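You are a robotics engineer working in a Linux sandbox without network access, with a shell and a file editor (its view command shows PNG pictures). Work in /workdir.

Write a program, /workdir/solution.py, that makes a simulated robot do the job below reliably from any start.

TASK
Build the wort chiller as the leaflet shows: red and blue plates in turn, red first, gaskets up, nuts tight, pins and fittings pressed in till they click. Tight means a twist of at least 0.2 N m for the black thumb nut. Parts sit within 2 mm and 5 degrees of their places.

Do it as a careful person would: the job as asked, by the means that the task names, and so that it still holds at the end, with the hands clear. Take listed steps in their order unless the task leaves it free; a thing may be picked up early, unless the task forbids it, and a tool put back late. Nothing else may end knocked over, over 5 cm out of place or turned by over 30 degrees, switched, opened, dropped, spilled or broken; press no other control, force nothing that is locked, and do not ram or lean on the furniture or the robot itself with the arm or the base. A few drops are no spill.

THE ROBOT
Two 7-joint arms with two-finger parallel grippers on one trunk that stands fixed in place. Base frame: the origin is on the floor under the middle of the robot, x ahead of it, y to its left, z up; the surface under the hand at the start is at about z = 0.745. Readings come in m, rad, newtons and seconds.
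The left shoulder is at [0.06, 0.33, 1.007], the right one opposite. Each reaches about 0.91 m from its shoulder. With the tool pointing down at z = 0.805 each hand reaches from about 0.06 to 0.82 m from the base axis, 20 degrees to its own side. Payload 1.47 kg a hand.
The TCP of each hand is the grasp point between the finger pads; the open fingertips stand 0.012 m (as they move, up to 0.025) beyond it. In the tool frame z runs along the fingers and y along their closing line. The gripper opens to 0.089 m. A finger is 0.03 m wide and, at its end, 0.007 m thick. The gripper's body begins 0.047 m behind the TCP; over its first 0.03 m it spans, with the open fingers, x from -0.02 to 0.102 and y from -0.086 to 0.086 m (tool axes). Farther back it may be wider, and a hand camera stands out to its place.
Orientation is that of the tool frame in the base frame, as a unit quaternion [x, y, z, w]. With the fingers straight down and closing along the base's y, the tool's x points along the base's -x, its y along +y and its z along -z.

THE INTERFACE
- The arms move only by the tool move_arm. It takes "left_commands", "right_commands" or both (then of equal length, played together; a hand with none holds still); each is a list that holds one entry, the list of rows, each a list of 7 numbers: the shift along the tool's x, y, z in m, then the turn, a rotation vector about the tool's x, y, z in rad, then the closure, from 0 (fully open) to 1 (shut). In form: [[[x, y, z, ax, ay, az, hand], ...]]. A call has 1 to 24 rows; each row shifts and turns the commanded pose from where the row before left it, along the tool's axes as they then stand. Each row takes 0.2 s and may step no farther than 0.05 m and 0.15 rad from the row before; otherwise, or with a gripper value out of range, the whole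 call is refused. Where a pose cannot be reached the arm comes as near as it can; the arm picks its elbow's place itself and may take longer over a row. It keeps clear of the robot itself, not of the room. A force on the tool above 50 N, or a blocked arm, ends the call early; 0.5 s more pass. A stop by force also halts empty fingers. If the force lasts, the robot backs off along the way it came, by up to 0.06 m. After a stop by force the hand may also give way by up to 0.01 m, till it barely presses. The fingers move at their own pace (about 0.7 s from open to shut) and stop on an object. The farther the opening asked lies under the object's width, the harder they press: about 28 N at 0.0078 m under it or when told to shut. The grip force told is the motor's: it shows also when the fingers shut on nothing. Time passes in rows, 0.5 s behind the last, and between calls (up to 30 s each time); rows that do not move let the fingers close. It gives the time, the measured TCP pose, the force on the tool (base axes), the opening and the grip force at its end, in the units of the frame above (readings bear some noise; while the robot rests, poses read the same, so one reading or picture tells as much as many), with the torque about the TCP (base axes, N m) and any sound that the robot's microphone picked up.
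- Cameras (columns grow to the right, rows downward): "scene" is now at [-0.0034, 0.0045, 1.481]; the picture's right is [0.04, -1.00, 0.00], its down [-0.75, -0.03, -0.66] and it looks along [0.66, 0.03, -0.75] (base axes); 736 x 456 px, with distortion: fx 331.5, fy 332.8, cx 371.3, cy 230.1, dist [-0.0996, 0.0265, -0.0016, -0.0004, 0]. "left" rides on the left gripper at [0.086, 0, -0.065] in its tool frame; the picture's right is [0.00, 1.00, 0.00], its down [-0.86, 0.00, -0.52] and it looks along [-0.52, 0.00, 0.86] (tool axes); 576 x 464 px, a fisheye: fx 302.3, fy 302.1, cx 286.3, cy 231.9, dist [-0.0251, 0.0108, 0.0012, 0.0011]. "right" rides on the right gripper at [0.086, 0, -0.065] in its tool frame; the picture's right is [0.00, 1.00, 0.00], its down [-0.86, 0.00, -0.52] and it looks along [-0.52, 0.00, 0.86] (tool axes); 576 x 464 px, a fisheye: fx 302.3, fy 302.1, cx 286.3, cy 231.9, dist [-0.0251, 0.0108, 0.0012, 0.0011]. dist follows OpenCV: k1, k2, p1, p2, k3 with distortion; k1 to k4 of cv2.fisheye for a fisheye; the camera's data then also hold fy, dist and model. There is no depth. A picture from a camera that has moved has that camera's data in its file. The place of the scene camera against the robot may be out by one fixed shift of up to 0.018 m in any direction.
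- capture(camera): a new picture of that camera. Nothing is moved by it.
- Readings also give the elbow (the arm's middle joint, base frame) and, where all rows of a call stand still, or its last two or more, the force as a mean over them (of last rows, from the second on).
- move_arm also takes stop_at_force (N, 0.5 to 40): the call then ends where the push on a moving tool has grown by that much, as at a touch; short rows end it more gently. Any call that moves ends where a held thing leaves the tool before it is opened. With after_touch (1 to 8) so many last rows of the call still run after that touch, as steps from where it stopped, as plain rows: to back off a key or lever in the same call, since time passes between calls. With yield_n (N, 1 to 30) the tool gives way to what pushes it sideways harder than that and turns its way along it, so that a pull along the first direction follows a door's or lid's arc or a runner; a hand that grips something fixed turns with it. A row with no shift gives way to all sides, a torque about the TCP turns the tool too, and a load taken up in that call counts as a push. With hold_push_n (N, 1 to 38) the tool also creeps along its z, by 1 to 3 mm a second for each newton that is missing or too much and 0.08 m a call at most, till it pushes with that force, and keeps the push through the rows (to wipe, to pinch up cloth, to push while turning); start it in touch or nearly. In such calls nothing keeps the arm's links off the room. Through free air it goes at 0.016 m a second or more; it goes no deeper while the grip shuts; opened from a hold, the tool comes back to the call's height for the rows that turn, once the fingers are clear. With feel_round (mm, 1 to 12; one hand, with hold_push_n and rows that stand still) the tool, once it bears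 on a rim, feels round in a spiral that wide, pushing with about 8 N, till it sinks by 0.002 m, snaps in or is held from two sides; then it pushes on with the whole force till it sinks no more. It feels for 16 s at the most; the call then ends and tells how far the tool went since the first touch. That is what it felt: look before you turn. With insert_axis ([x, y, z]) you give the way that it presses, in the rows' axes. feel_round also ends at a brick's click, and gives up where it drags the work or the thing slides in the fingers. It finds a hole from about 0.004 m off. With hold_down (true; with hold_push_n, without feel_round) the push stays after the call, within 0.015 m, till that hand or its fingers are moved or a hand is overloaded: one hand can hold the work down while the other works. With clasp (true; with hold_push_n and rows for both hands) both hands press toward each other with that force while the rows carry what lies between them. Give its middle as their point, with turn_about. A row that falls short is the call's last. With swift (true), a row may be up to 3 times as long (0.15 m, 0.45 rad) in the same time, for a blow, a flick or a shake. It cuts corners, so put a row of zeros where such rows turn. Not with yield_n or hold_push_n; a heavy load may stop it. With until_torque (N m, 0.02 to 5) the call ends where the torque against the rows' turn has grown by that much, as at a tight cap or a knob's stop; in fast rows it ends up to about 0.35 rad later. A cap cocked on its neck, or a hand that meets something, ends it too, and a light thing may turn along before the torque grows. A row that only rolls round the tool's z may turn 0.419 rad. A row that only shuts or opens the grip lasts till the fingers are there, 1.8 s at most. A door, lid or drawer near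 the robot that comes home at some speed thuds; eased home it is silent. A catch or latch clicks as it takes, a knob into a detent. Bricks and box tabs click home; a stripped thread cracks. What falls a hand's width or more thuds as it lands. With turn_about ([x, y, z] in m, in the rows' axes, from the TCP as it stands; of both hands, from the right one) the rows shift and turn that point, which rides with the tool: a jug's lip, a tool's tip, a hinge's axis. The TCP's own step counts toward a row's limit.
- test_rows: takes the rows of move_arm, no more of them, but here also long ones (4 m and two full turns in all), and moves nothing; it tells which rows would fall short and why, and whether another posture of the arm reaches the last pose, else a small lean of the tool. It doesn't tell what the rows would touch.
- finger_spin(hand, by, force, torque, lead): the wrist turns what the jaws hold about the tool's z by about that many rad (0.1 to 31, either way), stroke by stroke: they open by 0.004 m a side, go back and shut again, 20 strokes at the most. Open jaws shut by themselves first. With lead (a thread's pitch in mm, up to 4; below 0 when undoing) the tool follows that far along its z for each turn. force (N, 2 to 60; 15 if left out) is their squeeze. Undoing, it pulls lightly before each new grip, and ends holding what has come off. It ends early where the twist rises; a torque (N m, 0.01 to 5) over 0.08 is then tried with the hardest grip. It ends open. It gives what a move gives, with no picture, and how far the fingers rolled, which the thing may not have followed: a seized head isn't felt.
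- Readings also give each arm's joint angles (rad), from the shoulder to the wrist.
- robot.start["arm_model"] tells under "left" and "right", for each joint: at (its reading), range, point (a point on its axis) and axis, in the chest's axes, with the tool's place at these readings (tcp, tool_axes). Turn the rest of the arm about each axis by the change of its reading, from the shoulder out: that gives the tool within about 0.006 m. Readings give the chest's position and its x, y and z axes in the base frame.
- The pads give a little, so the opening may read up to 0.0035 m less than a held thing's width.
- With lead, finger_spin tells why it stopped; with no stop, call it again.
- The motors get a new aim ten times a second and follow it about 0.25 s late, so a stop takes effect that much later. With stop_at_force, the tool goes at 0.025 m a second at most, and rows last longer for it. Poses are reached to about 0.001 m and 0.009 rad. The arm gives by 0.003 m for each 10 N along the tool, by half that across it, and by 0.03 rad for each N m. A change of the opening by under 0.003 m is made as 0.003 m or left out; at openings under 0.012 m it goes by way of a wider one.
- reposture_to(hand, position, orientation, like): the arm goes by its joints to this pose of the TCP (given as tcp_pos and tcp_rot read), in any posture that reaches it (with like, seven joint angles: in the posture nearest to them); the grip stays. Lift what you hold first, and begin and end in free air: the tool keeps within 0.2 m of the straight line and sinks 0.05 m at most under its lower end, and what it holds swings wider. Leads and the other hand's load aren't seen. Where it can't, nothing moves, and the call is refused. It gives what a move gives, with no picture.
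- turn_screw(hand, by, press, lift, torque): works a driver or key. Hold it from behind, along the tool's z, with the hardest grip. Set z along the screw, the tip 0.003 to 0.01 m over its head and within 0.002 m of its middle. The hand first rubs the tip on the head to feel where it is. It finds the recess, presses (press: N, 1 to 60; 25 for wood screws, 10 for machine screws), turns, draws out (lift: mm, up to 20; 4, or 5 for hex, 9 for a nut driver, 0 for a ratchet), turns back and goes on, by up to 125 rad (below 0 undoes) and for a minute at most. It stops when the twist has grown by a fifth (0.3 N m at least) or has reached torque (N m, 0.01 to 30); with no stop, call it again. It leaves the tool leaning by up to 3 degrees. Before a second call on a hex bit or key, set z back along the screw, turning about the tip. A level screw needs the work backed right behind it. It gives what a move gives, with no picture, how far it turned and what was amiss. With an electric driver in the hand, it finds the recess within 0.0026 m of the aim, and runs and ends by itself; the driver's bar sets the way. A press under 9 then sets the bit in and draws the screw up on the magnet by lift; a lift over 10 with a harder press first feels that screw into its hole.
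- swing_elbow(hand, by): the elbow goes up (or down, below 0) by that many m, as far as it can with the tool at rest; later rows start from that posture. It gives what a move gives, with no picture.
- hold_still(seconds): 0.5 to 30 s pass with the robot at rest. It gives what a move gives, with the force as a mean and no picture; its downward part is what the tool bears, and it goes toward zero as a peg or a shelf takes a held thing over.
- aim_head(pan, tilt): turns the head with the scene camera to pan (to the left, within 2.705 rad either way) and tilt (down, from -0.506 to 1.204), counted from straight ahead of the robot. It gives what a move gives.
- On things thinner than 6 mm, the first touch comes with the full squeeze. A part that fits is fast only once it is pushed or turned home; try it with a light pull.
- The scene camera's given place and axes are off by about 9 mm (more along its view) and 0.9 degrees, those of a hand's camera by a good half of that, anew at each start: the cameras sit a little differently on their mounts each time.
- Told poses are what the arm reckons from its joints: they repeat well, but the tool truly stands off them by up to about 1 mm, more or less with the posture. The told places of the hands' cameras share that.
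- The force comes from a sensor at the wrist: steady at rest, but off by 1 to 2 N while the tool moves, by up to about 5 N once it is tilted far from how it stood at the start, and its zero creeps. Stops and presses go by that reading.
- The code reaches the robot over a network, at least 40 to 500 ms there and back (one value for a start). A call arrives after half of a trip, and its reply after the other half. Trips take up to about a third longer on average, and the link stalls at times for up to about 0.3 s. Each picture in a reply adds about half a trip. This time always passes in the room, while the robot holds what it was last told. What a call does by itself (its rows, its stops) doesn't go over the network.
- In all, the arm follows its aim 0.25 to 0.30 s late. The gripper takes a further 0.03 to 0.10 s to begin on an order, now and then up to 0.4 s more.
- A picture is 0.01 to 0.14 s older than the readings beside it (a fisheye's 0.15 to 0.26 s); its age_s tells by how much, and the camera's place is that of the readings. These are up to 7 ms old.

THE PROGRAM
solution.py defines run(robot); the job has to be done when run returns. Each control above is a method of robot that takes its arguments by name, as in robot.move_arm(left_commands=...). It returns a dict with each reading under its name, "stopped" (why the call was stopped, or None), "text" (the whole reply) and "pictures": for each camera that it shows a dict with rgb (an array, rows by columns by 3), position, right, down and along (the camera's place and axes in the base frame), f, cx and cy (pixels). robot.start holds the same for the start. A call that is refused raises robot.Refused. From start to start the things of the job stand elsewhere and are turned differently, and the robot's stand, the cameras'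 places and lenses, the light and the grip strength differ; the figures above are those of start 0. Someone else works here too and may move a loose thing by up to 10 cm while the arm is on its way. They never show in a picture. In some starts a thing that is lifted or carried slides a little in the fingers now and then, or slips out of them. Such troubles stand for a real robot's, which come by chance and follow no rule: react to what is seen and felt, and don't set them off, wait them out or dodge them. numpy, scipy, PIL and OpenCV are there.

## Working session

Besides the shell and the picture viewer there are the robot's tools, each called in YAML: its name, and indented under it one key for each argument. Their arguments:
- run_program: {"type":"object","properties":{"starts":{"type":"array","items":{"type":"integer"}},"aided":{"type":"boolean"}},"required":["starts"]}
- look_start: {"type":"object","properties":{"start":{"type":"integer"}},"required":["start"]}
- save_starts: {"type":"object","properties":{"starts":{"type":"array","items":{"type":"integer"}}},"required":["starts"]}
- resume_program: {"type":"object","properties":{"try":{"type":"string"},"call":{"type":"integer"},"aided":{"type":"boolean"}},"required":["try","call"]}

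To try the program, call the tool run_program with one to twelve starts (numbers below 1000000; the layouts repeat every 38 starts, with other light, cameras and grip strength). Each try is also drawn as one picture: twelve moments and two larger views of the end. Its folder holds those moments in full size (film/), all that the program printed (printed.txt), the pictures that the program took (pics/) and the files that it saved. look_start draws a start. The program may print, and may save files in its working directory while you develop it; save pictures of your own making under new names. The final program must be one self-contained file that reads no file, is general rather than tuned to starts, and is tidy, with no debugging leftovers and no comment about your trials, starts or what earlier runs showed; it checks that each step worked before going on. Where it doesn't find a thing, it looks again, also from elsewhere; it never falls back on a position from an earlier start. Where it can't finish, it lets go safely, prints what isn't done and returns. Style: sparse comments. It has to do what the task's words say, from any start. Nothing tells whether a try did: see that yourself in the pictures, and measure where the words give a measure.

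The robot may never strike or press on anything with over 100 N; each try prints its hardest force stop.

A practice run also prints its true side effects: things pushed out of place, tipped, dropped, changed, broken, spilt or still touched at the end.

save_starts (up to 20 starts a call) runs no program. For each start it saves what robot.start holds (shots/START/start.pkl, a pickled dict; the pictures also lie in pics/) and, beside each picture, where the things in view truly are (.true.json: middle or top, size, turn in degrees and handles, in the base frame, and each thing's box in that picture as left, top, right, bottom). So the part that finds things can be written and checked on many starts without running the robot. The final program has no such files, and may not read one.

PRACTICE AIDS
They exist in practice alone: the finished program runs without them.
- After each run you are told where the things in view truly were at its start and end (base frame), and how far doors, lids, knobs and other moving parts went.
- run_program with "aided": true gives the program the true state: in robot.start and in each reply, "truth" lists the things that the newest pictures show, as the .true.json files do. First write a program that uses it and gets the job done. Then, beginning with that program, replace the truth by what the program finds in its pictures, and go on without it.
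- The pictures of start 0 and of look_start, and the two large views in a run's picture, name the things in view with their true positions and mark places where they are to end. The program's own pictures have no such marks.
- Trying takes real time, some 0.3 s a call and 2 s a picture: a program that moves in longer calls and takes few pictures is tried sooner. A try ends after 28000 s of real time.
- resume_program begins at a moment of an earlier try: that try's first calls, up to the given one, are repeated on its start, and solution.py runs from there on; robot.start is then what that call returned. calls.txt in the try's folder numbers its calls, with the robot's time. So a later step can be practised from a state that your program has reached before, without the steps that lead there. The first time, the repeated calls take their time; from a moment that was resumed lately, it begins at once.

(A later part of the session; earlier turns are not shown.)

```bash
cd /workdir/runs; for r in 22 23 24 26; do echo "-- $r"; sed -n '/drop 104/,/drop 105/p' 022_start$r/log.txt | grep "search\|cand thermo\|enter thermo" | sed 's/  */ /g; s/cand thermometer //; s/mid //' | awk '/search/{printf "\n%s\n   ",$0; n=0; next} /enter/{printf " => %s",$0; next} {n++; if(n<=7) printf "%s |",$0}' | cut -c1-420; done | head -70
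```

```text
-- 22

 search [0.644 0.118 0.882] ['thermometer'] shot 95 call 455
    sup -72 q0.11 [0.654 0.161 0.779] tilt 0 | sup -53 q0.04 [0.777 0.099 0.761] tilt 58 | sup -33 q0.15 [0.536 0.25 0.761] tilt 90 | sup -10 q0.34 [0.508 0.05 0.769] tilt 30 | sup -20 q0.28 [0.519 0.047 0.761] tilt 90 | sup -10 q0.35 [0.603 0.161 0.76 ] tilt 88 | sup -37 q0.19 [0.525 0.046 0.76 ] tilt 90 |
 search [0.656 0.164 0.779] ['thermometer'] shot 108 call 502
    sup -73 q0.10 [0.654 0.165 0.779] tilt 0 | sup 1 q0.41 [0.786 0.128 0.765] tilt 91 | sup -13 q0.21 [0.531 0.296 0.761] tilt 58 | sup -23 q0.16 [0.789 0.111 0.76 ] tilt 90 | sup -6 q0.32 [0.536 0.299 0.761] tilt 58 | sup -32 q0.19 [0.574 0.202 0.76 ] tilt 90 | sup 52 q0.68 [0.602 0.149 0.751] tilt 180 | =>  enter thermometer [0.6023 0.1494 0.7558] yaw -90 tilt 180 stray
 search [0.816 0.041 0.764] ['thermometer'] shot 113 call 531
    sup -68 q0.07 [0.656 0.165 0.778] tilt 0 | sup 18 q0.53 [ 0.894 -0.003 0.761] tilt 59 | sup -13 q0.34 [0.87 0.026 0.761] tilt 59 | sup 12 q0.47 [0.89 0.003 0.761] tilt 59 | sup 17 q0.53 [ 0.902 -0.011 0.769] tilt 31 | sup -17 q0.30 [0.884 0.016 0.761] tilt 58 | sup -22 q0.28 [0.866 0.026 0.761] tilt 89 |
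 search [0.655 0.165 0.778] ['thermometer'] shot 125 call 574
    sup -72 q0.11 [0.654 0.165 0.779] tilt 0 | sup 6 q0.45 [0.789 0.132 0.764] tilt 89 | sup -5 q0.38 [0.771 0.133 0.782] tilt 60 | sup -18 q0.20 [0.787 0.123 0.764] tilt 91 | sup -6 q0.31 [0.531 0.305 0.761] tilt 59 | sup -14 q0.26 [0.791 0.118 0.761] tilt 58 | sup -5 q0.33 [0.535 0.297 0.761] tilt 59 |
 search [ 0.536 -0.279 0.848] ['thermometer'] shot 128 call 584
    sup -0 q0.00 [0.656 0.164 0.779] tilt 0 | sup -49 q0.11 [ 0.518 -0.177 0.75 ] tilt 180 | sup -53 q0.08 [ 0.549 -0.376 0.761] tilt 90 | sup -51 q0.11 [ 0.524 -0.21 0.75 ] tilt 180 | sup -50 q0.11 [ 0.524 -0.218 0.75 ] tilt 180 | sup -51 q0.12 [ 0.526 -0.412 0.76 ] tilt 90 | sup -51 q0.11 [ 0.524 -0.204 0.75 ] tilt 180 |
 search [ 0.904 -0.182 0.765] ['thermometer'] shot 131 call 595
    sup -0 q0.00 [0.656 0.164 0.779] tilt 0 | sup 28 q0.55 [ 0.89 -0.045 0.761] tilt 57 | sup -39 q0.21 [ 0.861 -0.097 0.761] tilt 58 | sup -4 q0.37 [ 0.944 -0.047 0.761] tilt 90 | sup 23 q0.65 [ 1.005 -0.051 0.761] tilt 58 | sup 0 q0.40 [ 0.872 -0.062 0.76 ] tilt 91 | sup -37 q0.21 [ 0.862 -0.092 0.761] tilt 90 | =>  enter thermometer [ 1.005 -0.0549 0.7583] yaw 92 tilt 58 stray
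-- 23

 search [0.641 0.081 0.882] ['thermometer'] shot 336 call 1811
    sup -68 q0.07 [0.625 0.191 0.778] tilt 0 | sup 58 q0.73 [0.75 0.067 0.75 ] tilt 180 | sup -12 q0.33 [0.508 0.009 0.77 ] tilt 29 | sup 53 q0.70 [0.75 0.067 0.75 ] tilt 180 | sup -36 q0.20 [0.775 0.068 0.761] tilt 90 | sup -17 q0.30 [0.517 0.011 0.76 ] tilt 90 | sup 0 q0.40 [0.512 0.216 0.761] tilt 58 | =>  enter thermometer [0.7503 0.0668 0.7548] yaw 90 tilt 180 stray
 search [ 0.726 -0.351 0.764] ['thermometer'] shot 341 call 1843
    sup -0 q0.00 [0.625 0.192 0.778] tilt 0 | sup 24 q0.50 [ 0.726 -0.361 0.761] tilt 58 | sup 24 q0.50 [ 0.727 -0.361 0.761] tilt 58 | sup -7 q0.37 [ 0.73 -0.359 0.769] tilt 31 | sup -23 q0.17 [ 0.853 -0.252 0.761] tilt 58 | sup -23 q0.19 [ 0.855 -0.267 0.761] tilt 59 | sup -23 q0.19 [ 0.855 -0.268 0.761] tilt 58 |
 search [0.624 0.192 0.778] ['thermometer'] shot 353 call 1884
    sup -71 q0.10 [0.622 0.193 0.778] tilt 0 | sup -31 q0.11 [0.532 0.327 0.76 ] tilt 90 | sup -31 q0.16 [0.525 0.329 0.761] tilt 57 | sup -40 q0.16 [0.525 0.061 0.761] tilt 90 | sup -16 q0.25 [0.552 0.327 0.76 ] tilt 90 | sup -25 q0.23 [0.52 0.326 0.76 ] tilt 90 | sup -44 q0.18 [0.532 0.058 0.761] tilt 59 |
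 search [ 0.726 -0.363 0.745] ['thermometer'] shot 356 call 1894
    sup -0 q0.00 [0.624 0.192 0.778] tilt 0 | sup 68 q0.70 [ 0.726 -0.361 0.761] tilt 57 | sup 66 q0.69 [ 0.726 -0.361 0.761] tilt 57 | sup 63 q0.67 [ 0.726 -0.361 0.761] tilt 57 | sup -22 q0.31 [ 0.733 -0.358 0.769] tilt 30 | sup -24 q0.12 [ 0.854 -0.262 0.761] tilt 58 | sup -17 q0.28 [ 0.849 -0.268 0.76 ] tilt 89 | =>  enter thermometer [ 0.725 -0.365 0.758] yaw 74 tilt 57 stray
 search [0.786 0.009 0.767] ['thermometer'] shot 362 call 1929
    sup -40 q0.11 [0.626 0.191 0.778] tilt 0 | sup 28 q0.63 [ 0.891 -0. 0.761] tilt 58 | sup -25 q0.25 [0.864 0.022 0.76 ] tilt 90 | sup 20 q0.56 [ 0.897 -0.005 0.761] tilt 58 | sup 12 q0.47 [0.878 0.003 0.761] tilt 59 | sup -21 q0.27 [0.87 0.016 0.76 ] tilt 90 | sup -29 q0.23 [0.86 0.022 0.76 ] tilt 90 | =>  enter thermometer [0.8951 0.0017 0.7584] yaw -154 tilt 58 stray
-- 24

 search [0.61 0.086 0.882] ['thermometer'] shot 58 call 305
    sup -74 q0.07 [0.626 0.174 0.778] tilt 0 | sup 77 q0.82 [0.669 0.069 0.75 ] tilt 180 | sup -20 q0.31 [0.671 0.073 0.762] tilt 58 | sup -19 q0.28 [0.662 0.071 0.76 ] tilt 91 | sup -48 q0.10 [0.548 0.007 0.774] tilt 180 | sup 15 q0.62 [0.55 0.005 0.761] tilt 58 | sup -16 q0.24 [ 0.525 -0.043 0.761] tilt 56 | =>  enter thermometer [0.6695 0.0686 0.7552] yaw -90 tilt 180 stray
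 search [0.684 0.083 0.75 ] ['thermometer'] shot 61 call 321
    sup -73 q0.05 [0.629 0.177 0.778] tilt 0 | sup -54 q0.05 [0.823 0.073 0.77 ] tilt 30 | sup -42 q0.06 [0.824 0.035 0.77 ] tilt 30 | sup -42 q0.06 [0.823 0.046 0.77 ] tilt 30 | sup -59 q0.00 [0.802 0.038 0.75 ] tilt 180 | sup -25 q0.27 [0.693 0.081 0.76 ] tilt 90 | sup -36 q0.22 [0.705 0.081 0.761] tilt 91 |
 search [0.629 0.179 0.778] ['thermometer'] shot 73 call 364
    sup -74 q0.10 [0.627 0.178 0.778] tilt 0 | sup -29 q0.17 [0.529 0.317 0.76 ] tilt 89 | sup 71 q0.80 [0.681 0.079 0.75 ] tilt 180 | sup -19 q0.29 [0.521 0.045 0.76 ] tilt 90 | sup -11 q0.35 [0.682 0.086 0.76 ] tilt 57 | sup -19 q0.05 [0.606 0.201 0.761] tilt 90 | sup -16 q0.32 [0.513 0.041 0.769] tilt 30 | =>  enter thermometer [0.6808 0.0794 0.7553] yaw 90 tilt 180 stray
 search [ 0.577 -0.111 0.764] ['thermometer'] shot 78 call 393
    sup 4 q0.50 [0.636 0.169 0.778] tilt 0 | sup -8 q0.37 [ 0.587 -0.116 0.761] tilt 56 | sup 0 q0.40 [ 0.589 -0.117 0.769] tilt 30 | sup -15 q0.33 [ 0.594 -0.118 0.761] tilt 91 | sup -35 q0.26 [ 0.6 -0.119 0.772] tilt 0 | sup -23 q0.26 [ 0.524 -0.012 0.761] tilt 57 | sup -43 q0.10 [ 0.584 -0.06 0.774] tilt 180 |
 search [0.629 0.178 0.778] ['thermometer'] shot 90 call 436
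    sup -77 q0.09 [0.626 0.177 0.778] tilt 0 | sup -25 q0.20 [0.529 0.317 0.76 ] tilt 90 | sup -21 q0.28 [0.522 0.046 0.76 ] tilt 90 | sup -20 q0.05 [0.605 0.201 0.76 ] tilt 90 | sup -19 q0.21 [0.529 0.049 0.761] tilt 57 | sup -61 q0.07 [0.538 0.217 0.761] tilt 58 | sup -38 q0.12 [0.543 0.307 0.77 ] tilt 30 |
 search [ 0.819 -0.083 0.82 ] ['thermometer'] shot 93 call 446
    sup -1 q0.39 [0.634 0.166 0.778] tilt 0 | sup 26 q0.54 [ 0.884 -0.068 0.761] tilt 90 | sup 17 q0.51 [ 0.895 -0.054 0.76 ] tilt 90 | sup 16 q0.51 [ 0.891 -0.061 0.76 ] tilt 90 | sup 12 q0.46 [ 0.877 -0.07 0.769] tilt 30 | sup 18 q0.51 [ 0.893 -0.045 0.761] tilt 57 | sup 3 q0.42 [ 0.869 -0.072 0.761] tilt 92 |
 search [ 0.877 -0.243 0.77 ] ['thermometer'] shot 96 call 457
    sup -0 q0.00 [0.629 0.177 0.778] tilt 0 | sup -11 q0.35 [ 0.907 -0.186 0.761] tilt 58 | sup -11 q0.35 [ 0.907 -0.197 0.76 ] tilt 91 | sup -26 q0.26 [ 0.912 -0.176 0.761] tilt 90 | sup -9 q0.36 [ 0.907 -0.216 0.761] tilt 58 | sup -14 q0.32 [ 0.925 -0.23 0.761] tilt 91 | sup -15 q0.33 [ 0.919 -0.168 0.761] tilt 60 |
 search [0.629 0.179 0.778] ['thermometer'] shot 108 call 497
    sup -74 q0.10 [0.627 0.178 0.778] tilt 0 | sup -25 q0.20 [0.529 0.317 0.76 ] tilt 89 | sup -20 q0.28 [0.522 0.046 0.76 ] tilt 89 | sup -18 q0.06 [0.607 0.202 0.761] tilt 90 | sup -22 q0.27 [0.522 0.047 0.76 ] tilt 90 | sup -22 q0.27 [0.664 0.231 0.761] tilt 91 | sup -39 q0.08 [0.54 0.31 0.761] tilt 90 |
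 search [ 0.569 -0.123 0.755] ['thermometer'] shot 111 call 507
    sup 2 q0.47 [0.636 0.172 0.778] tilt 0 | sup 80 q0.77 [ 0.581 -0.118 0.76 ] tilt 91 | sup -6 q0.37 [ 0.589 -0.119 0.76 ] tilt 91 | sup 79 q0.76 [ 0.581 -0.118 0.76 ] tilt 91 | sup -18 q0.32 [ 0.596 -0.121 0.761] tilt 90 | sup -21 q0.11 [ 0.576 -0.075 0.76 ] tilt 90 | sup -43 q0.14 [ 0.579 -0.071 0.774] tilt 180 | =>  enter thermometer [ 0.5759 -0.1181 0.7604] yaw 1 tilt 91 stray
 search [ 0.817 -0.02 0.767] ['thermometer'] shot 116 call 537
    sup -21 q0.18 [0.634 0.178 0.778] tilt 0 | sup 26 q0.53 [ 0.881 -0.071 0.76 ] tilt 90 | sup 16 q0.48 [ 0.884 -0.07 0.761] tilt 90 | sup 10 q0.45 [ 0.876 -0.067 0.761] tilt 58 | sup 26 q0.53 [ 0.895 -0.068 0.761] tilt 58 | sup 11 q0.45 [ 0.868 -0.065 0.76 ] tilt 90 | sup 10 q0.45 [ 0.889 -0.056 0.761] tilt 58 |
 search [0.629 0.178 0.778] ['thermometer'] shot 128 call 580
    sup -74 q0.10 [0.626 0.177 0.778] tilt 0 | sup -43 q0.15 [0.748 0.119 0.769] tilt 30 | sup -31 q0.18 [0.763 0.109 0.761] tilt 90 | sup -22 q0.27 [0.522 0.045 0.76 ] tilt 90 | sup -27 q0.19 [0.529 0.316 0.76 ] tilt 90 | sup -16 q0.08 [0.608 0.204 0.76 ] tilt 90 | sup -25 q0.27 [0.511 0.041 0.769] tilt 31 |
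 search [ 0.819 -0.083 0.818] ['thermometer'] shot 131 call 590
    sup -1 q0.39 [0.634 0.166 0.778] tilt 0 | sup 26 q0.54 [ 0.883 -0.068 0.761] tilt 91 | sup 19 q0.53 [ 0.895 -0.055 0.761] tilt 91 | sup 30 q0.57 [ 0.887 -0.058 0.761] tilt 58 | sup 11 q0.46 [ 0.878 -0.07 0.76 ] tilt 90 | sup 9 q0.45 [ 0.871 -0.074 0.761] tilt 90 | sup 13 q0.50 [ 0.904 -0.038 0.761] tilt 91 |
 search [ 0.877 -0.243 0.772] ['thermometer'] shot 134 call 601
    sup -0 q0.00 [0.629 0.177 0.778] tilt 0 | sup -11 q0.35 [ 0.906 -0.185 0.761] tilt 57 | sup -17 q0.32 [ 0.907 -0.197 0.76 ] tilt 91 | sup -18 q0.30 [ 0.912 -0.176 0.761] tilt 90 | sup -8 q0.37 [ 0.907 -0.216 0.761] tilt 58 | sup -20 q0.31 [ 0.917 -0.168 0.76 ] tilt 90 | sup -17 q0.31 [ 0.925 -0.23 0.761] tilt 90 |
 search [0.629 0.179 0.778] ['thermometer'] shot 146 call 641
    sup -77 q0.09 [0.627 0.177 0.778] tilt 0 | sup -27 q0.19 [0.763 0.11 0.76 ] tilt 90 | sup -43 q0.14 [0.745 0.115 0.76 ] tilt 90 | sup -25 q0.20 [0.529 0.317 0.76 ] tilt 89 | sup -20 q0.20 [0.521 0.046 0.761] tilt 59 | sup -20 q0.06 [0.604 0.2 0.761] tilt 90 | sup -62 q0.09 [0.542 0.223 0.761] tilt 90 |
 search [0.824 0.155 0.818] ['thermometer'] shot 149 call 651
    sup -42 q0.20 [0.63 0.173 0.778] tilt 0 | sup 36 q0.64 [0.89 0.106 0.761] tilt 91 | sup 47 q0.67 [0.884 0.1 0.77 ] tilt 30 | sup 33 q0.59 [0.888 0.11 0.77 ] tilt 30 | sup 3 q0.41 [0.871 0.099 0.772] tilt 0 | sup 35 q0.63 [0.886 0.097 0.769] tilt 30 | sup 35 q0.62 [0.896 0.121 0.761] tilt 59 | =>  enter thermometer [0.885 0.1029 0.7651] yaw -107 tilt 30 stray
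-- 26

 search [0.638 0.129 0.882] ['thermometer', 'nut', 'blue fitting'] shot 385 call 2020
    sup -65 q0.14 [0.636 0.149 0.778] tilt 0 | sup -33 q0.21 [0.771 0.132 0.761] tilt 90 | sup -22 q0.27 [0.772 0.144 0.764] tilt 91 | sup -56 q0.06 [0.771 0.114 0.761] tilt 90 | sup -7 q0.37 [0.669 0.126 0.76 ] tilt 90 | sup -28 q0.23 [ 0.51 -0.001 0.761] tilt 60 | sup -8 q0.36 [0.669 0.126 0.76 ] tilt 90 |
 search [0.637 0.151 0.778] ['thermometer', 'nut'] shot 398 call 2066
    sup -66 q0.13 [0.636 0.151 0.777] tilt 0 | sup -29 q0.22 [0.77 0.141 0.764] tilt 90 | sup 2 q0.41 [0.769 0.153 0.78 ] tilt 90 | sup -29 q0.23 [0.765 0.126 0.761] tilt 90 | sup -28 q0.24 [0.5 0.018 0.761] tilt 90 | sup -3 q0.38 [0.671 0.125 0.76 ] tilt 90 | sup -4 q0.38 [0.671 0.125 0.76 ] tilt 90 |
 search [0.859 0.218 0.785] ['thermometer', 'nut'] shot 401 call 2076
    sup -29 q0.22 [0.64 0.155 0.778] tilt 0 | sup -2 q0.39 [0.897 0.226 0.761] tilt 58 | sup -10 q0.34 [0.908 0.232 0.769] tilt 30 | sup -5 q0.37 [0.921 0.228 0.76 ] tilt 90 | sup -3 q0.38 [0.93 0.231 0.761] tilt 59 | sup -9 q0.36 [0.898 0.176 0.761] tilt 58 | sup -7 q0.36 [0.94 0.23 0.761] tilt 58 |
 search [ 0.889 -0.127 0.765] ['thermometer', 'nut'] shot 404 call 2085
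    sup 2 q0.50 [0.645 0.151 0.778] tilt 0 | sup 4 q0.42 [0.915 0.003 0.769] tilt 30 | sup 3 q0.42 [ 0.914 -0.006 0.77 ] tilt 31 | sup -3 q0.38 [ 0.909 -0.013 0.761] tilt 58 | sup -1 q0.39 [ 0.901 -0.024 0.761] tilt 90 | sup 5 q0.42 [ 0.897 -0.04 0.761] tilt 59 | sup -6 q0.37 [ 0.892 -0.051 0.761] tilt 58 |
 search [ 0.827 -0.506 0.756] ['thermometer', 'nut'] shot 407 call 2096
    sup -0 q0.00 [0.637 0.151 0.778] tilt 0 | sup -76 q0.00 [ 0.739 -0.469 0.75 ] tilt 180 | sup -41 q0.08 [ 0.851 -0.372 0.76 ] tilt 90 | sup -47 q0.16 [ 0.701 -0.372 0.76 ] tilt 90 | sup -42 q0.06 [ 0.851 -0.371 0.76 ] tilt 90 | sup -30 q0.19 [ 0.833 -0.37 0.761] tilt 90 | sup -56 q0.00 [ 0.909 -0.373 0.76 ] tilt 90 |
```

```bash
cd /workdir/dev; ls -la; wc -l p*.py y*.py; cat build.sh; cat p1_geom.py p2_model.py
```

```text
total 40444
drwxr-xr-x 3 agent agent     4096 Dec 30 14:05 .
drwxr-xr-x 8 agent agent     4096 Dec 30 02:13 ..
-rw-r--r-- 1 agent agent 40929036 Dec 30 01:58 S4.pkl
-rw-r--r-- 1 agent agent     2569 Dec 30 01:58 ba.py
-rwxr-xr-x 1 agent agent      346 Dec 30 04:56 build.sh
-rw-r--r-- 1 agent agent     2623 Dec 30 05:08 cal14.pkl
-rw-r--r-- 1 agent agent     3872 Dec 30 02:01 calib_test.py
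-rw-r--r-- 1 agent agent     2429 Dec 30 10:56 drops.py
-rw-r--r-- 1 agent agent     2432 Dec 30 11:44 dry.py
-rw-r--r-- 1 agent agent     4608 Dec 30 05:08 dv.py
-rw-r--r-- 1 agent agent     7117 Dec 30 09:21 e1.py
-rw-r--r-- 1 agent agent     1204 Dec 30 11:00 e2.py
-rw-r--r-- 1 agent agent      452 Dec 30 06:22 ed.py
-rw-r--r-- 1 agent agent     1496 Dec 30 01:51 exp1.py
-rw-r--r-- 1 agent agent     2943 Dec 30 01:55 exp2.py
-rw-r--r-- 1 agent agent     3213 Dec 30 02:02 exp3.py
-rw-r--r-- 1 agent agent     1349 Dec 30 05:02 fake.py
-rw-r--r-- 1 agent agent    11839 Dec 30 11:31 fit38.pkl
-rwxr-xr-x 1 agent agent      301 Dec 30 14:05 lg.sh
-rw-r--r-- 1 agent agent     2715 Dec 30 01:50 lib0.py
-rw-r--r-- 1 agent agent     3851 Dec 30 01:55 lib1.py
-rw-r--r-- 1 agent agent     1792 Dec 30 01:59 mont.py
-rw-r--r-- 1 agent agent      457 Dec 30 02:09 mount0.pkl
drwxr-xr-x 2 agent agent     4096 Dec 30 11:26 old6
-rw-r--r-- 1 agent agent     1971 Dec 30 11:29 p1_geom.py
-rw-r--r-- 1 agent agent     8508 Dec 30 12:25 p2_model.py
-rw-r--r-- 1 agent agent    12565 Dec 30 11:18 p3_vision.py
-rw-r--r-- 1 agent agent     4935 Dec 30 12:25 p3b_search.py
-rw-r--r-- 1 agent agent     6167 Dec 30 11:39 p3c_hunt.py
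-rw-r--r-- 1 agent agent     7949 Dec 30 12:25 p4_motion.py
-rw-r--r-- 1 agent agent     5557 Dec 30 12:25 p5_bench.py
-rw-r--r-- 1 agent agent     9786 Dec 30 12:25 p6_stock.py
-rw-r--r-- 1 agent agent    15373 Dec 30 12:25 p7_hands.py
-rw-r--r-- 1 agent agent    16393 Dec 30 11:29 p8_job.py
-rw-r--r-- 1 agent agent      434 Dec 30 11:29 p9_run.py
-rw-r--r-- 1 agent agent      458 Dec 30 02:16 sh.py
-rw-r--r-- 1 agent agent      372 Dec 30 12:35 sv.py
-rw-r--r-- 1 agent agent      736 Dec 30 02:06 t1.py
-rw-r--r-- 1 agent agent     1627 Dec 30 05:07 t10.py
-rw-r--r-- 1 agent agent      767 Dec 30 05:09 t11.py
-rw-r--r-- 1 agent agent     2853 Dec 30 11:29 t12.py
-rw-r--r-- 1 agent agent     1238 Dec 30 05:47 t13.py
-rw-r--r-- 1 agent agent      574 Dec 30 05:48 t14.py
-rw-r--r-- 1 agent agent      719 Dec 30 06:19 t15.py
-rw-r--r-- 1 agent agent      325 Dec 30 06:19 t16.py
-rw-r--r-- 1 agent agent     1437 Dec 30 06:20 t17.py
-rw-r--r-- 1 agent agent      822 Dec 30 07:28 t18.py
-rw-r--r-- 1 agent agent      571 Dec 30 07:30 t19.py
-rw-r--r-- 1 agent agent     2531 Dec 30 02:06 t2.py
-rw-r--r-- 1 agent agent     1307 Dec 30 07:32 t20.py
-rw-r--r-- 1 agent agent     1044 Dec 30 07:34 t21.py
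-rw-r--r-- 1 agent agent      613 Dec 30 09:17 t22.py
-rw-r--r-- 1 agent agent      671 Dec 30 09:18 t23.py
-rw-r--r-- 1 agent agent      628 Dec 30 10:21 t24.py
-rw-r--r-- 1 agent agent     1078 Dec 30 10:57 t25.py
-rw-r--r-- 1 agent agent     1592 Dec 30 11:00 t26.py
-rw-r--r-- 1 agent agent      190 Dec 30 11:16 t27.py
-rw-r--r-- 1 agent agent     1249 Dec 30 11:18 t28.py
-rw-r--r-- 1 agent agent     1316 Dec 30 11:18 t29.py
-rw-r--r-- 1 agent agent     1289 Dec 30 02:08 t3.py
-rw-r--r-- 1 agent agent      955 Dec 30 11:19 t30.py
-rw-r--r-- 1 agent agent      684 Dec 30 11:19 t31.py
-rw-r--r-- 1 agent agent      864 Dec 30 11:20 t32.py
-rw-r--r-- 1 agent agent     1031 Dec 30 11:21 t33.py
-rw-r--r-- 1 agent agent     2579 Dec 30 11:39 t34.py
-rw-r--r-- 1 agent agent     1408 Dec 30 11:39 t35.py
-rw-r--r-- 1 agent agent      577 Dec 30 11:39 t36.py
-rw-r--r-- 1 agent agent     2035 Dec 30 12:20 t37.py
-rw-r--r-- 1 agent agent     1045 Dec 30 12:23 t38.py
-rw-r--r-- 1 agent agent     1182 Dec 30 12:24 t39.py
-rw-r--r-- 1 agent agent     3516 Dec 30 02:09 t4.py
-rw-r--r-- 1 agent agent      749 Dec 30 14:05 t40.py
-rw-r--r-- 1 agent agent      398 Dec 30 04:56 t5.py
-rw-r--r-- 1 agent agent      866 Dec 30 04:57 t6.py
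-rw-r--r-- 1 agent agent      565 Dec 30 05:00 t7.py
-rw-r--r-- 1 agent agent     1328 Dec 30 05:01 t8.py
-rw-r--r-- 1 agent agent      396 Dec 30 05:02 t9.py
-rw-r--r-- 1 agent agent     6359 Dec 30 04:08 x0.py
-rw-r--r-- 1 agent agent     2333 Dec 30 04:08 x10.py
-rw-r--r-- 1 agent agent     2001 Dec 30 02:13 x4.py
-rw-r--r-- 1 agent agent     2980 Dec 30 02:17 x5.py
-rw-r--r-- 1 agent agent     3249 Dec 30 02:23 x6.py
-rw-r--r-- 1 agent agent     2827 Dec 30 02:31 x7.py
-rw-r--r-- 1 agent agent      524 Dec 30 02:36 x8.py
-rw-r--r-- 1 agent agent      805 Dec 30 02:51 x9.py
-rw-r--r-- 1 agent agent     1520 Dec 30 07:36 y0.py
-rw-r--r-- 1 agent agent      391 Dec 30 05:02 y1.py
-rw-r--r-- 1 agent agent     5188 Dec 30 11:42 y2.py
-rw-r--r-- 1 agent agent      516 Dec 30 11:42 y3.py
-rw-r--r-- 1 agent agent      560 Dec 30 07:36 y4.py
-rw-r--r-- 1 agent agent     2450 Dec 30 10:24 y5.py
-rw-r--r-- 1 agent agent     1559 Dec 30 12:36 y6.py
-rw-r--r-- 1 agent agent     2381 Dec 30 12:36 y7.py
-rw-r--r-- 1 agent agent       11 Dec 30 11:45 z_skip.py
    83 p1_geom.py
   195 p2_model.py
   243 p3_vision.py
    99 p3b_search.py
   116 p3c_hunt.py
   177 p4_motion.py
   119 p5_bench.py
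   179 p6_stock.py
   282 p7_hands.py
   325 p8_job.py
    12 p9_run.py
    27 y0.py
     7 y1.py
    83 y2.py
    12 y3.py
    17 y4.py
    33 y5.py
    25 y6.py
    37 y7.py
  2071 total
#!/bin/bash
# build.sh [extra files]: solution.py = p*_*.py (+ extras)
cd /workdir/dev
python - "$@" <<'PY'
import glob,sys
fs=sorted(glob.glob('p[0-9]*.py'))+sys.argv[1:]
open('/workdir/solution.py','w').write('\n\n\n'.join(open(f).read().strip('\n') for f in fs)+'\n')
PY
python -m py_compile /workdir/solution.py && wc -l /workdir/solution.py
"""Builds the wort chiller: guide pins, eight plates, cover, four nuts, four fittings, thermometer."""
from contextlib import suppress
from copy import copy
from functools import cache, partial
from itertools import product

import cv2
import numpy as np
from scipy.ndimage import gaussian_filter, map_coordinates
from scipy.spatial.transform import Rotation

MM = 0.001
PI = np.pi
UP = np.array([0., 0., 1.])


def wrap(a, period=2 * PI):
    return (a + period / 2) % period - period / 2


def norm(v):
    return np.linalg.norm(v, axis=-1)


def unit(v):
    return v / (norm(v)[..., None] + 1e-12)


def exp_rot(v):
    return cv2.Rodrigues(np.asarray(v, float))[0]


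def log_rot(R):
    return Rotation.from_matrix(R).as_rotvec()


class Pose:
    def __init__(self, p=(0, 0, 0), R=None):
        self.p = np.array(p, float)
        self.R = np.eye(3) if R is None else np.array(R, float)

    def __matmul__(self, other):
        R = self.R @ other.R
        return Pose(self(other.p), 1.5 * R - 0.5 * R @ R.T @ R)  # keeps the axes square

    def __call__(self, points):
        return np.asarray(points, float) @ self.R.T + self.p

    def inv(self):
        return Pose(-self.R.T @ self.p, self.R.T)

    def shifted(self, d):
        return Pose(self.p + d, self.R)

    def raised(self, dz):
        return self.shifted(UP * dz)

    @property
    def yaw(self):
        return np.arctan2(self.R[1, 0] - self.R[0, 1], self.R[0, 0] + self.R[1, 1])

    @property
    def tilt(self):
        return np.arccos(np.clip(self.R[2, 2], -1, 1))


def flat(x, y, z, yaw=0.):
    return Pose((x, y, z), exp_rot(UP * yaw))


def upright(pose):
    return flat(*pose.p, pose.yaw)


def heading(tool):
    return np.arctan2(tool.R[0, 1], -tool.R[1, 1])


def pointing(azimuth, lean=0.):
    """Tool axes: fingers down, the camera toward azimuth, the fingertips leaning the same way."""
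    return exp_rot(UP * azimuth) @ exp_rot([0, -lean, 0]) @ np.diag([1., -1., -1.])


# ---------------------------------------------------------------- the parts, as boxes and cylinders

NONE, STEEL, CHROME, HOLE, WOOD, WHITE, BLACK, BRASS, RED, BLUE, HAND = range(11)

PIN_X, STUD_X, STUD_Y, PORT_X, PORT_Y = 65 * MM, 83 * MM, 34 * MM, 42 * MM, 13.5 * MM
BASE_H, STUD_TOP, PLATE_H, RACK_H, COVER_H, BOSS_TOP = 24 * MM, 89 * MM, 4.5 * MM, 15 * MM, 8 * MM, 34 * MM
PIN_L, NUT_H, FITTING_H, HOLDER_H, HOLDER_PITCH = 56 * MM, 16 * MM, 21 * MM, 24 * MM, 55 * MM
FULL_GAP, TABLE_Z = 0.0889, 0.745
CORNERS = [(1, 1), (-1, -1), (1, -1), (-1, 1)]
ROUND = ('pin', 'nut', 'red fitting', 'blue fitting', 'thermometer')


class Solid:
    """An upright box or cylinder, given in mm; traced solids lend their edges to the fits."""

    def __init__(self, material, x, y, z0, z1, half_x, half_y=None, traced=True):
        self.material, self.traced, self.round = material, traced, half_y is None
        self.centre = np.array([x, y, (z0 + z1) / 2]) * MM
        self.half = np.array([half_x, half_x if self.round else half_y, (z1 - z0) / 2]) * MM

    def hit(self, origin, rays):
        o = origin - self.centre
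        rays = np.where(np.abs(rays) < 1e-9, 1e-9, rays)
        a, b = (-self.half - o) / rays, (self.half - o) / rays
        near, far = np.minimum(a, b).max(1), np.maximum(a, b).min(1)
        if self.round:
            aa, bb = (rays[:, :2] ** 2).sum(1), rays[:, :2] @ o[:2]
            disc = bb ** 2 - aa * (o[:2] @ o[:2] - self.half[0] ** 2)
            root = np.sqrt(np.maximum(disc, 0))
            near = np.where(disc > 0, np.maximum(near, (-bb - root) / aa), np.inf)
            far = np.minimum(far, (-bb + root) / aa)
        return np.where((near < far) & (near > 0), near, np.inf)

    def edges(self, eye, step):
        points, tangents = [], []

        def line(middle, axis):
            n = int(2 * self.half[axis] / step)
            s = (np.arange(n) - (n - 1) / 2) * step
            points.append(middle + np.outer(s, np.eye(3)[axis]))
            tangents.append(np.tile(np.eye(3)[axis], (n, 1)))

        r, h = self.half[0], self.half[2]
        if self.round:
            a = np.linspace(0, 2 * PI, 4 * max(6, int(PI * r / step / 2)), endpoint=False)
            for z in (h, -h) if h > 0.3 * MM else (h,):
                points.append(np.c_[r * np.cos(a), r * np.sin(a), np.full(len(a), z)])
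                tangents.append(np.c_[-np.sin(a), np.cos(a), 0 * a])
            e = eye - self.centre
            if norm(e[:2]) > r:
                for a in np.arctan2(e[1], e[0]) + np.arccos(r / norm(e[:2])) * np.array([1, -1]):
                    line(r * np.array([np.cos(a), np.sin(a), 0]), 2)
        else:
            for axis in range(3):
                for signs in CORNERS:
                    line(self.half * np.insert(signs, axis, 0), axis)
        return np.vstack(points) + self.centre, np.vstack(tangents)

    def distance(self, points):
        d = np.abs(points - self.centre) - self.half
        if self.round:
            d = np.c_[norm((points - self.centre)[:, :2]) - self.half[0], d[:, 2]]
        return norm(np.maximum(d, 0)) + np.minimum(d.max(1), 0)


def hole(x, y, z, radius, traced=True):
    return Solid(HOLE, x, y, z - 0.05, z + 0.05, radius, traced=traced)


def plate_shape(colour):
    s = 1 if colour == BLUE else -1
    shape = [Solid(STEEL, 0, 0, 0, 3.4, 75, 26, traced=False)]
    for k in (1, -1):
        shape += [Solid(colour, 0, 23.85 * k, 3.4, 4, 74.7, 1.95), Solid(colour, 73.3 * k, 0, 3.4, 4, 1.5, 22.5),
                  Solid(colour, 54.8 * k, 0, 3.4, 4, 1.9, 22.5), Solid(colour, 42 * k, 13.5 * k * s, 3.4, 4, 7.4),
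                  hole(42 * k, 13.5 * k * s, 4, 5.5, traced=False)]
    return shape


def base_shape():
    return ([Solid(STEEL, 0, 0, 0, 24, 100, 50), hole(65, 0, 24, 4.25), hole(-65, 0, 24, 4.25)]
            + [Solid(WHITE, 83 * i, 34 * j, 24, 88, 3) for i, j in CORNERS])


def cover_shape():
    shape = [Solid(STEEL, 0, 0, 0, 8, 100, 50), Solid(STEEL, 0, 0, 8, 34, 11), hole(0, 0, 34, 4),
             hole(65, 0, 8, 5.1), hole(-65, 0, 8, 5.1)]
    for i, j in CORNERS:
        shape += [hole(83 * i, 34 * j, 8, 4.2), Solid(RED if i == j else BLUE, 42 * i, 13.5 * j, 8, 8.3, 11.2),
                  Solid(HAND, 42 * i, 13.5 * j, 8, 20, 5.6, traced=False)]
    return shape


def fitting_shape(colour):
    return [Solid(colour, 0, 0, 0, 20, 8.7), Solid(CHROME, 0, 0, 20, 34.5, 3.9), hole(0, 0, 34.5, 2), hole(0, 0, 0, 5.2)]


SHAPES = {
    'red plate': plate_shape(RED), 'blue plate': plate_shape(BLUE), 'base': base_shape(), 'cover': cover_shape(),
    'red fitting': fitting_shape(RED), 'blue fitting': fitting_shape(BLUE),
    'pin': [Solid(BRASS, 0, 0, 1.3, 54.7, 3.65), Solid(BRASS, 0, 0, 0.2, 55.8, 2.9)],
    'nut': [Solid(BLACK, 0, 0, 5, 16, 11.8), Solid(BLACK, 0, 0, 0, 5, 8), hole(0, 0, 16, 3.1)],
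    'thermometer': [Solid(STEEL, 0, 0, 0, 10.2, 15.5), Solid(WHITE, 0, 0, 10.2, 10.4, 15), Solid(STEEL, 0, 0, -22, 0, 2)],
    'holder': [Solid(WOOD, 0, 0, 0, 24.3, 74.5, 21.7)],
    'rest': [Solid(WOOD, 0, 0, -15, -11, 55, 43)] + [Solid(WOOD, 30 * k, 0, -15, 0, 3.7, 43) for k in (1, -1)],
    'table': [Solid(WHITE, 0, 0, -25, 0, 300, 520)],
}


def fingertip(gap):
    """How far the fingertips stand beyond the TCP at this opening."""
    return np.sqrt(0.055 ** 2 - (gap / 2 - 0.009) ** 2) - 0.030


def hand_shape(gap):
    y, z = gap / 2 / MM, fingertip(gap) / MM
    shape = [Solid(HAND, 0, 0, -90, -46, 25, 90, traced=False)]
    for k in (1, -1):
        shape += [Solid(HAND, 0, k * (y + 4), z - 45, z + 1, 16.5, 5, traced=False),
                  Solid(HAND, 0, k * (y + 20), z - 70, z - 30, 20, 20, traced=False)]
    return shape


def finger_shape(gap):
    y, z = gap / 2 / MM, fingertip(gap) / MM
    shape = []
    for k in (1, -1):
        shape += [Solid(BLACK, 0, k * (y + 4.45), z - 36, z - 3, 16, 2.45),
                  Solid(BLACK, 0, k * (y + 4.45), z - 36, z - 1.7, 15, 2.45),
                  Solid(BLACK, 0, k * (y + 0.65), z - 36, z - 2.2, 13.6, 1),
                  Solid(HAND, 0, k * (y + 20), z - 70, z - 30, 22, 21, traced=False),
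                  Solid(HAND, 0, k * (y + 10), z - 40, z - 9, 9, 3, traced=False)]
    return shape


def hand_envelope(gap):
    y, z = gap / 2 / MM, fingertip(gap) / MM
    shape = [Solid(HAND, 83, 0, -110, -47, 19, 19), Solid(HAND, 0, 0, -130, -75, 40, 55)]
    for k in (1, -1):
        shape += [Solid(HAND, 0, k * (y + 3.5), z - 36, z, 16, 3.5), Solid(HAND, 0, k * (y + 10), z - 40, z - 9, 8, 3),
                  Solid(HAND, 0, k * (y + 16), z - 46, z - 32, 18, 10), Solid(HAND, 0, k * (y + 17), z - 58, z - 46, 20, 17),
                  Solid(HAND, 0, k * (y + 21), z - 90, z - 58, 20, 21)]
    return shape


def skin(shape, step):
    """Points on the faces of the solids' boxes."""
    points = []
    for solid in shape:
        g = np.stack(np.meshgrid(*(np.linspace(-1, 1, int(2 * h / step) + 2) for h in solid.half)), -1).reshape(-1, 3)
        points.append(g[np.abs(g).max(1) == 1] * solid.half + solid.centre)
    return np.vstack(points)


@cache
def hand_points(millimetres, step=6 * MM):
    return skin(hand_envelope(millimetres * MM), step)


class Part:
    def __init__(self, kind, pose, shape=None):
        self.kind, self.pose, self.shape = kind, pose, shape or SHAPES[kind]
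        self.radius = max(norm(np.abs(s.centre) + s.half) for s in self.shape)
        self.top = max(s.centre[2] + s.half[2] for s in self.shape)
        self.level, self.stray = pose.p[2], False

    @property
    def middle(self):
        return self.pose(self.shape[0].centre)

    @property
    def tilted(self):
        return self.pose.tilt > 0.05

    def outline(self):
        return self.pose(np.vstack([s.edges(UP, 3 * MM)[0] for s in self.shape]))

    def distance(self, points):
        local = self.pose.inv()(points)
        return np.min([s.distance(local) for s in self.shape], axis=0)


def cast(eye, rays, parts):
    """Depth and material of what each ray meets first."""
    depth, material = np.full(len(rays), np.inf), np.zeros(len(rays), int)
    for part in parts:
        origin, local = part.pose.inv()(eye), rays @ part.pose.R
        close = np.flatnonzero(origin @ origin - (local @ origin) ** 2 < part.radius ** 2)
        for solid in part.shape if len(close) else ():
            t = solid.hit(origin, local[close])
            first = t < depth[close]
            depth[close[first]], material[close[first]] = t[first], solid.material
    return depth, material
```

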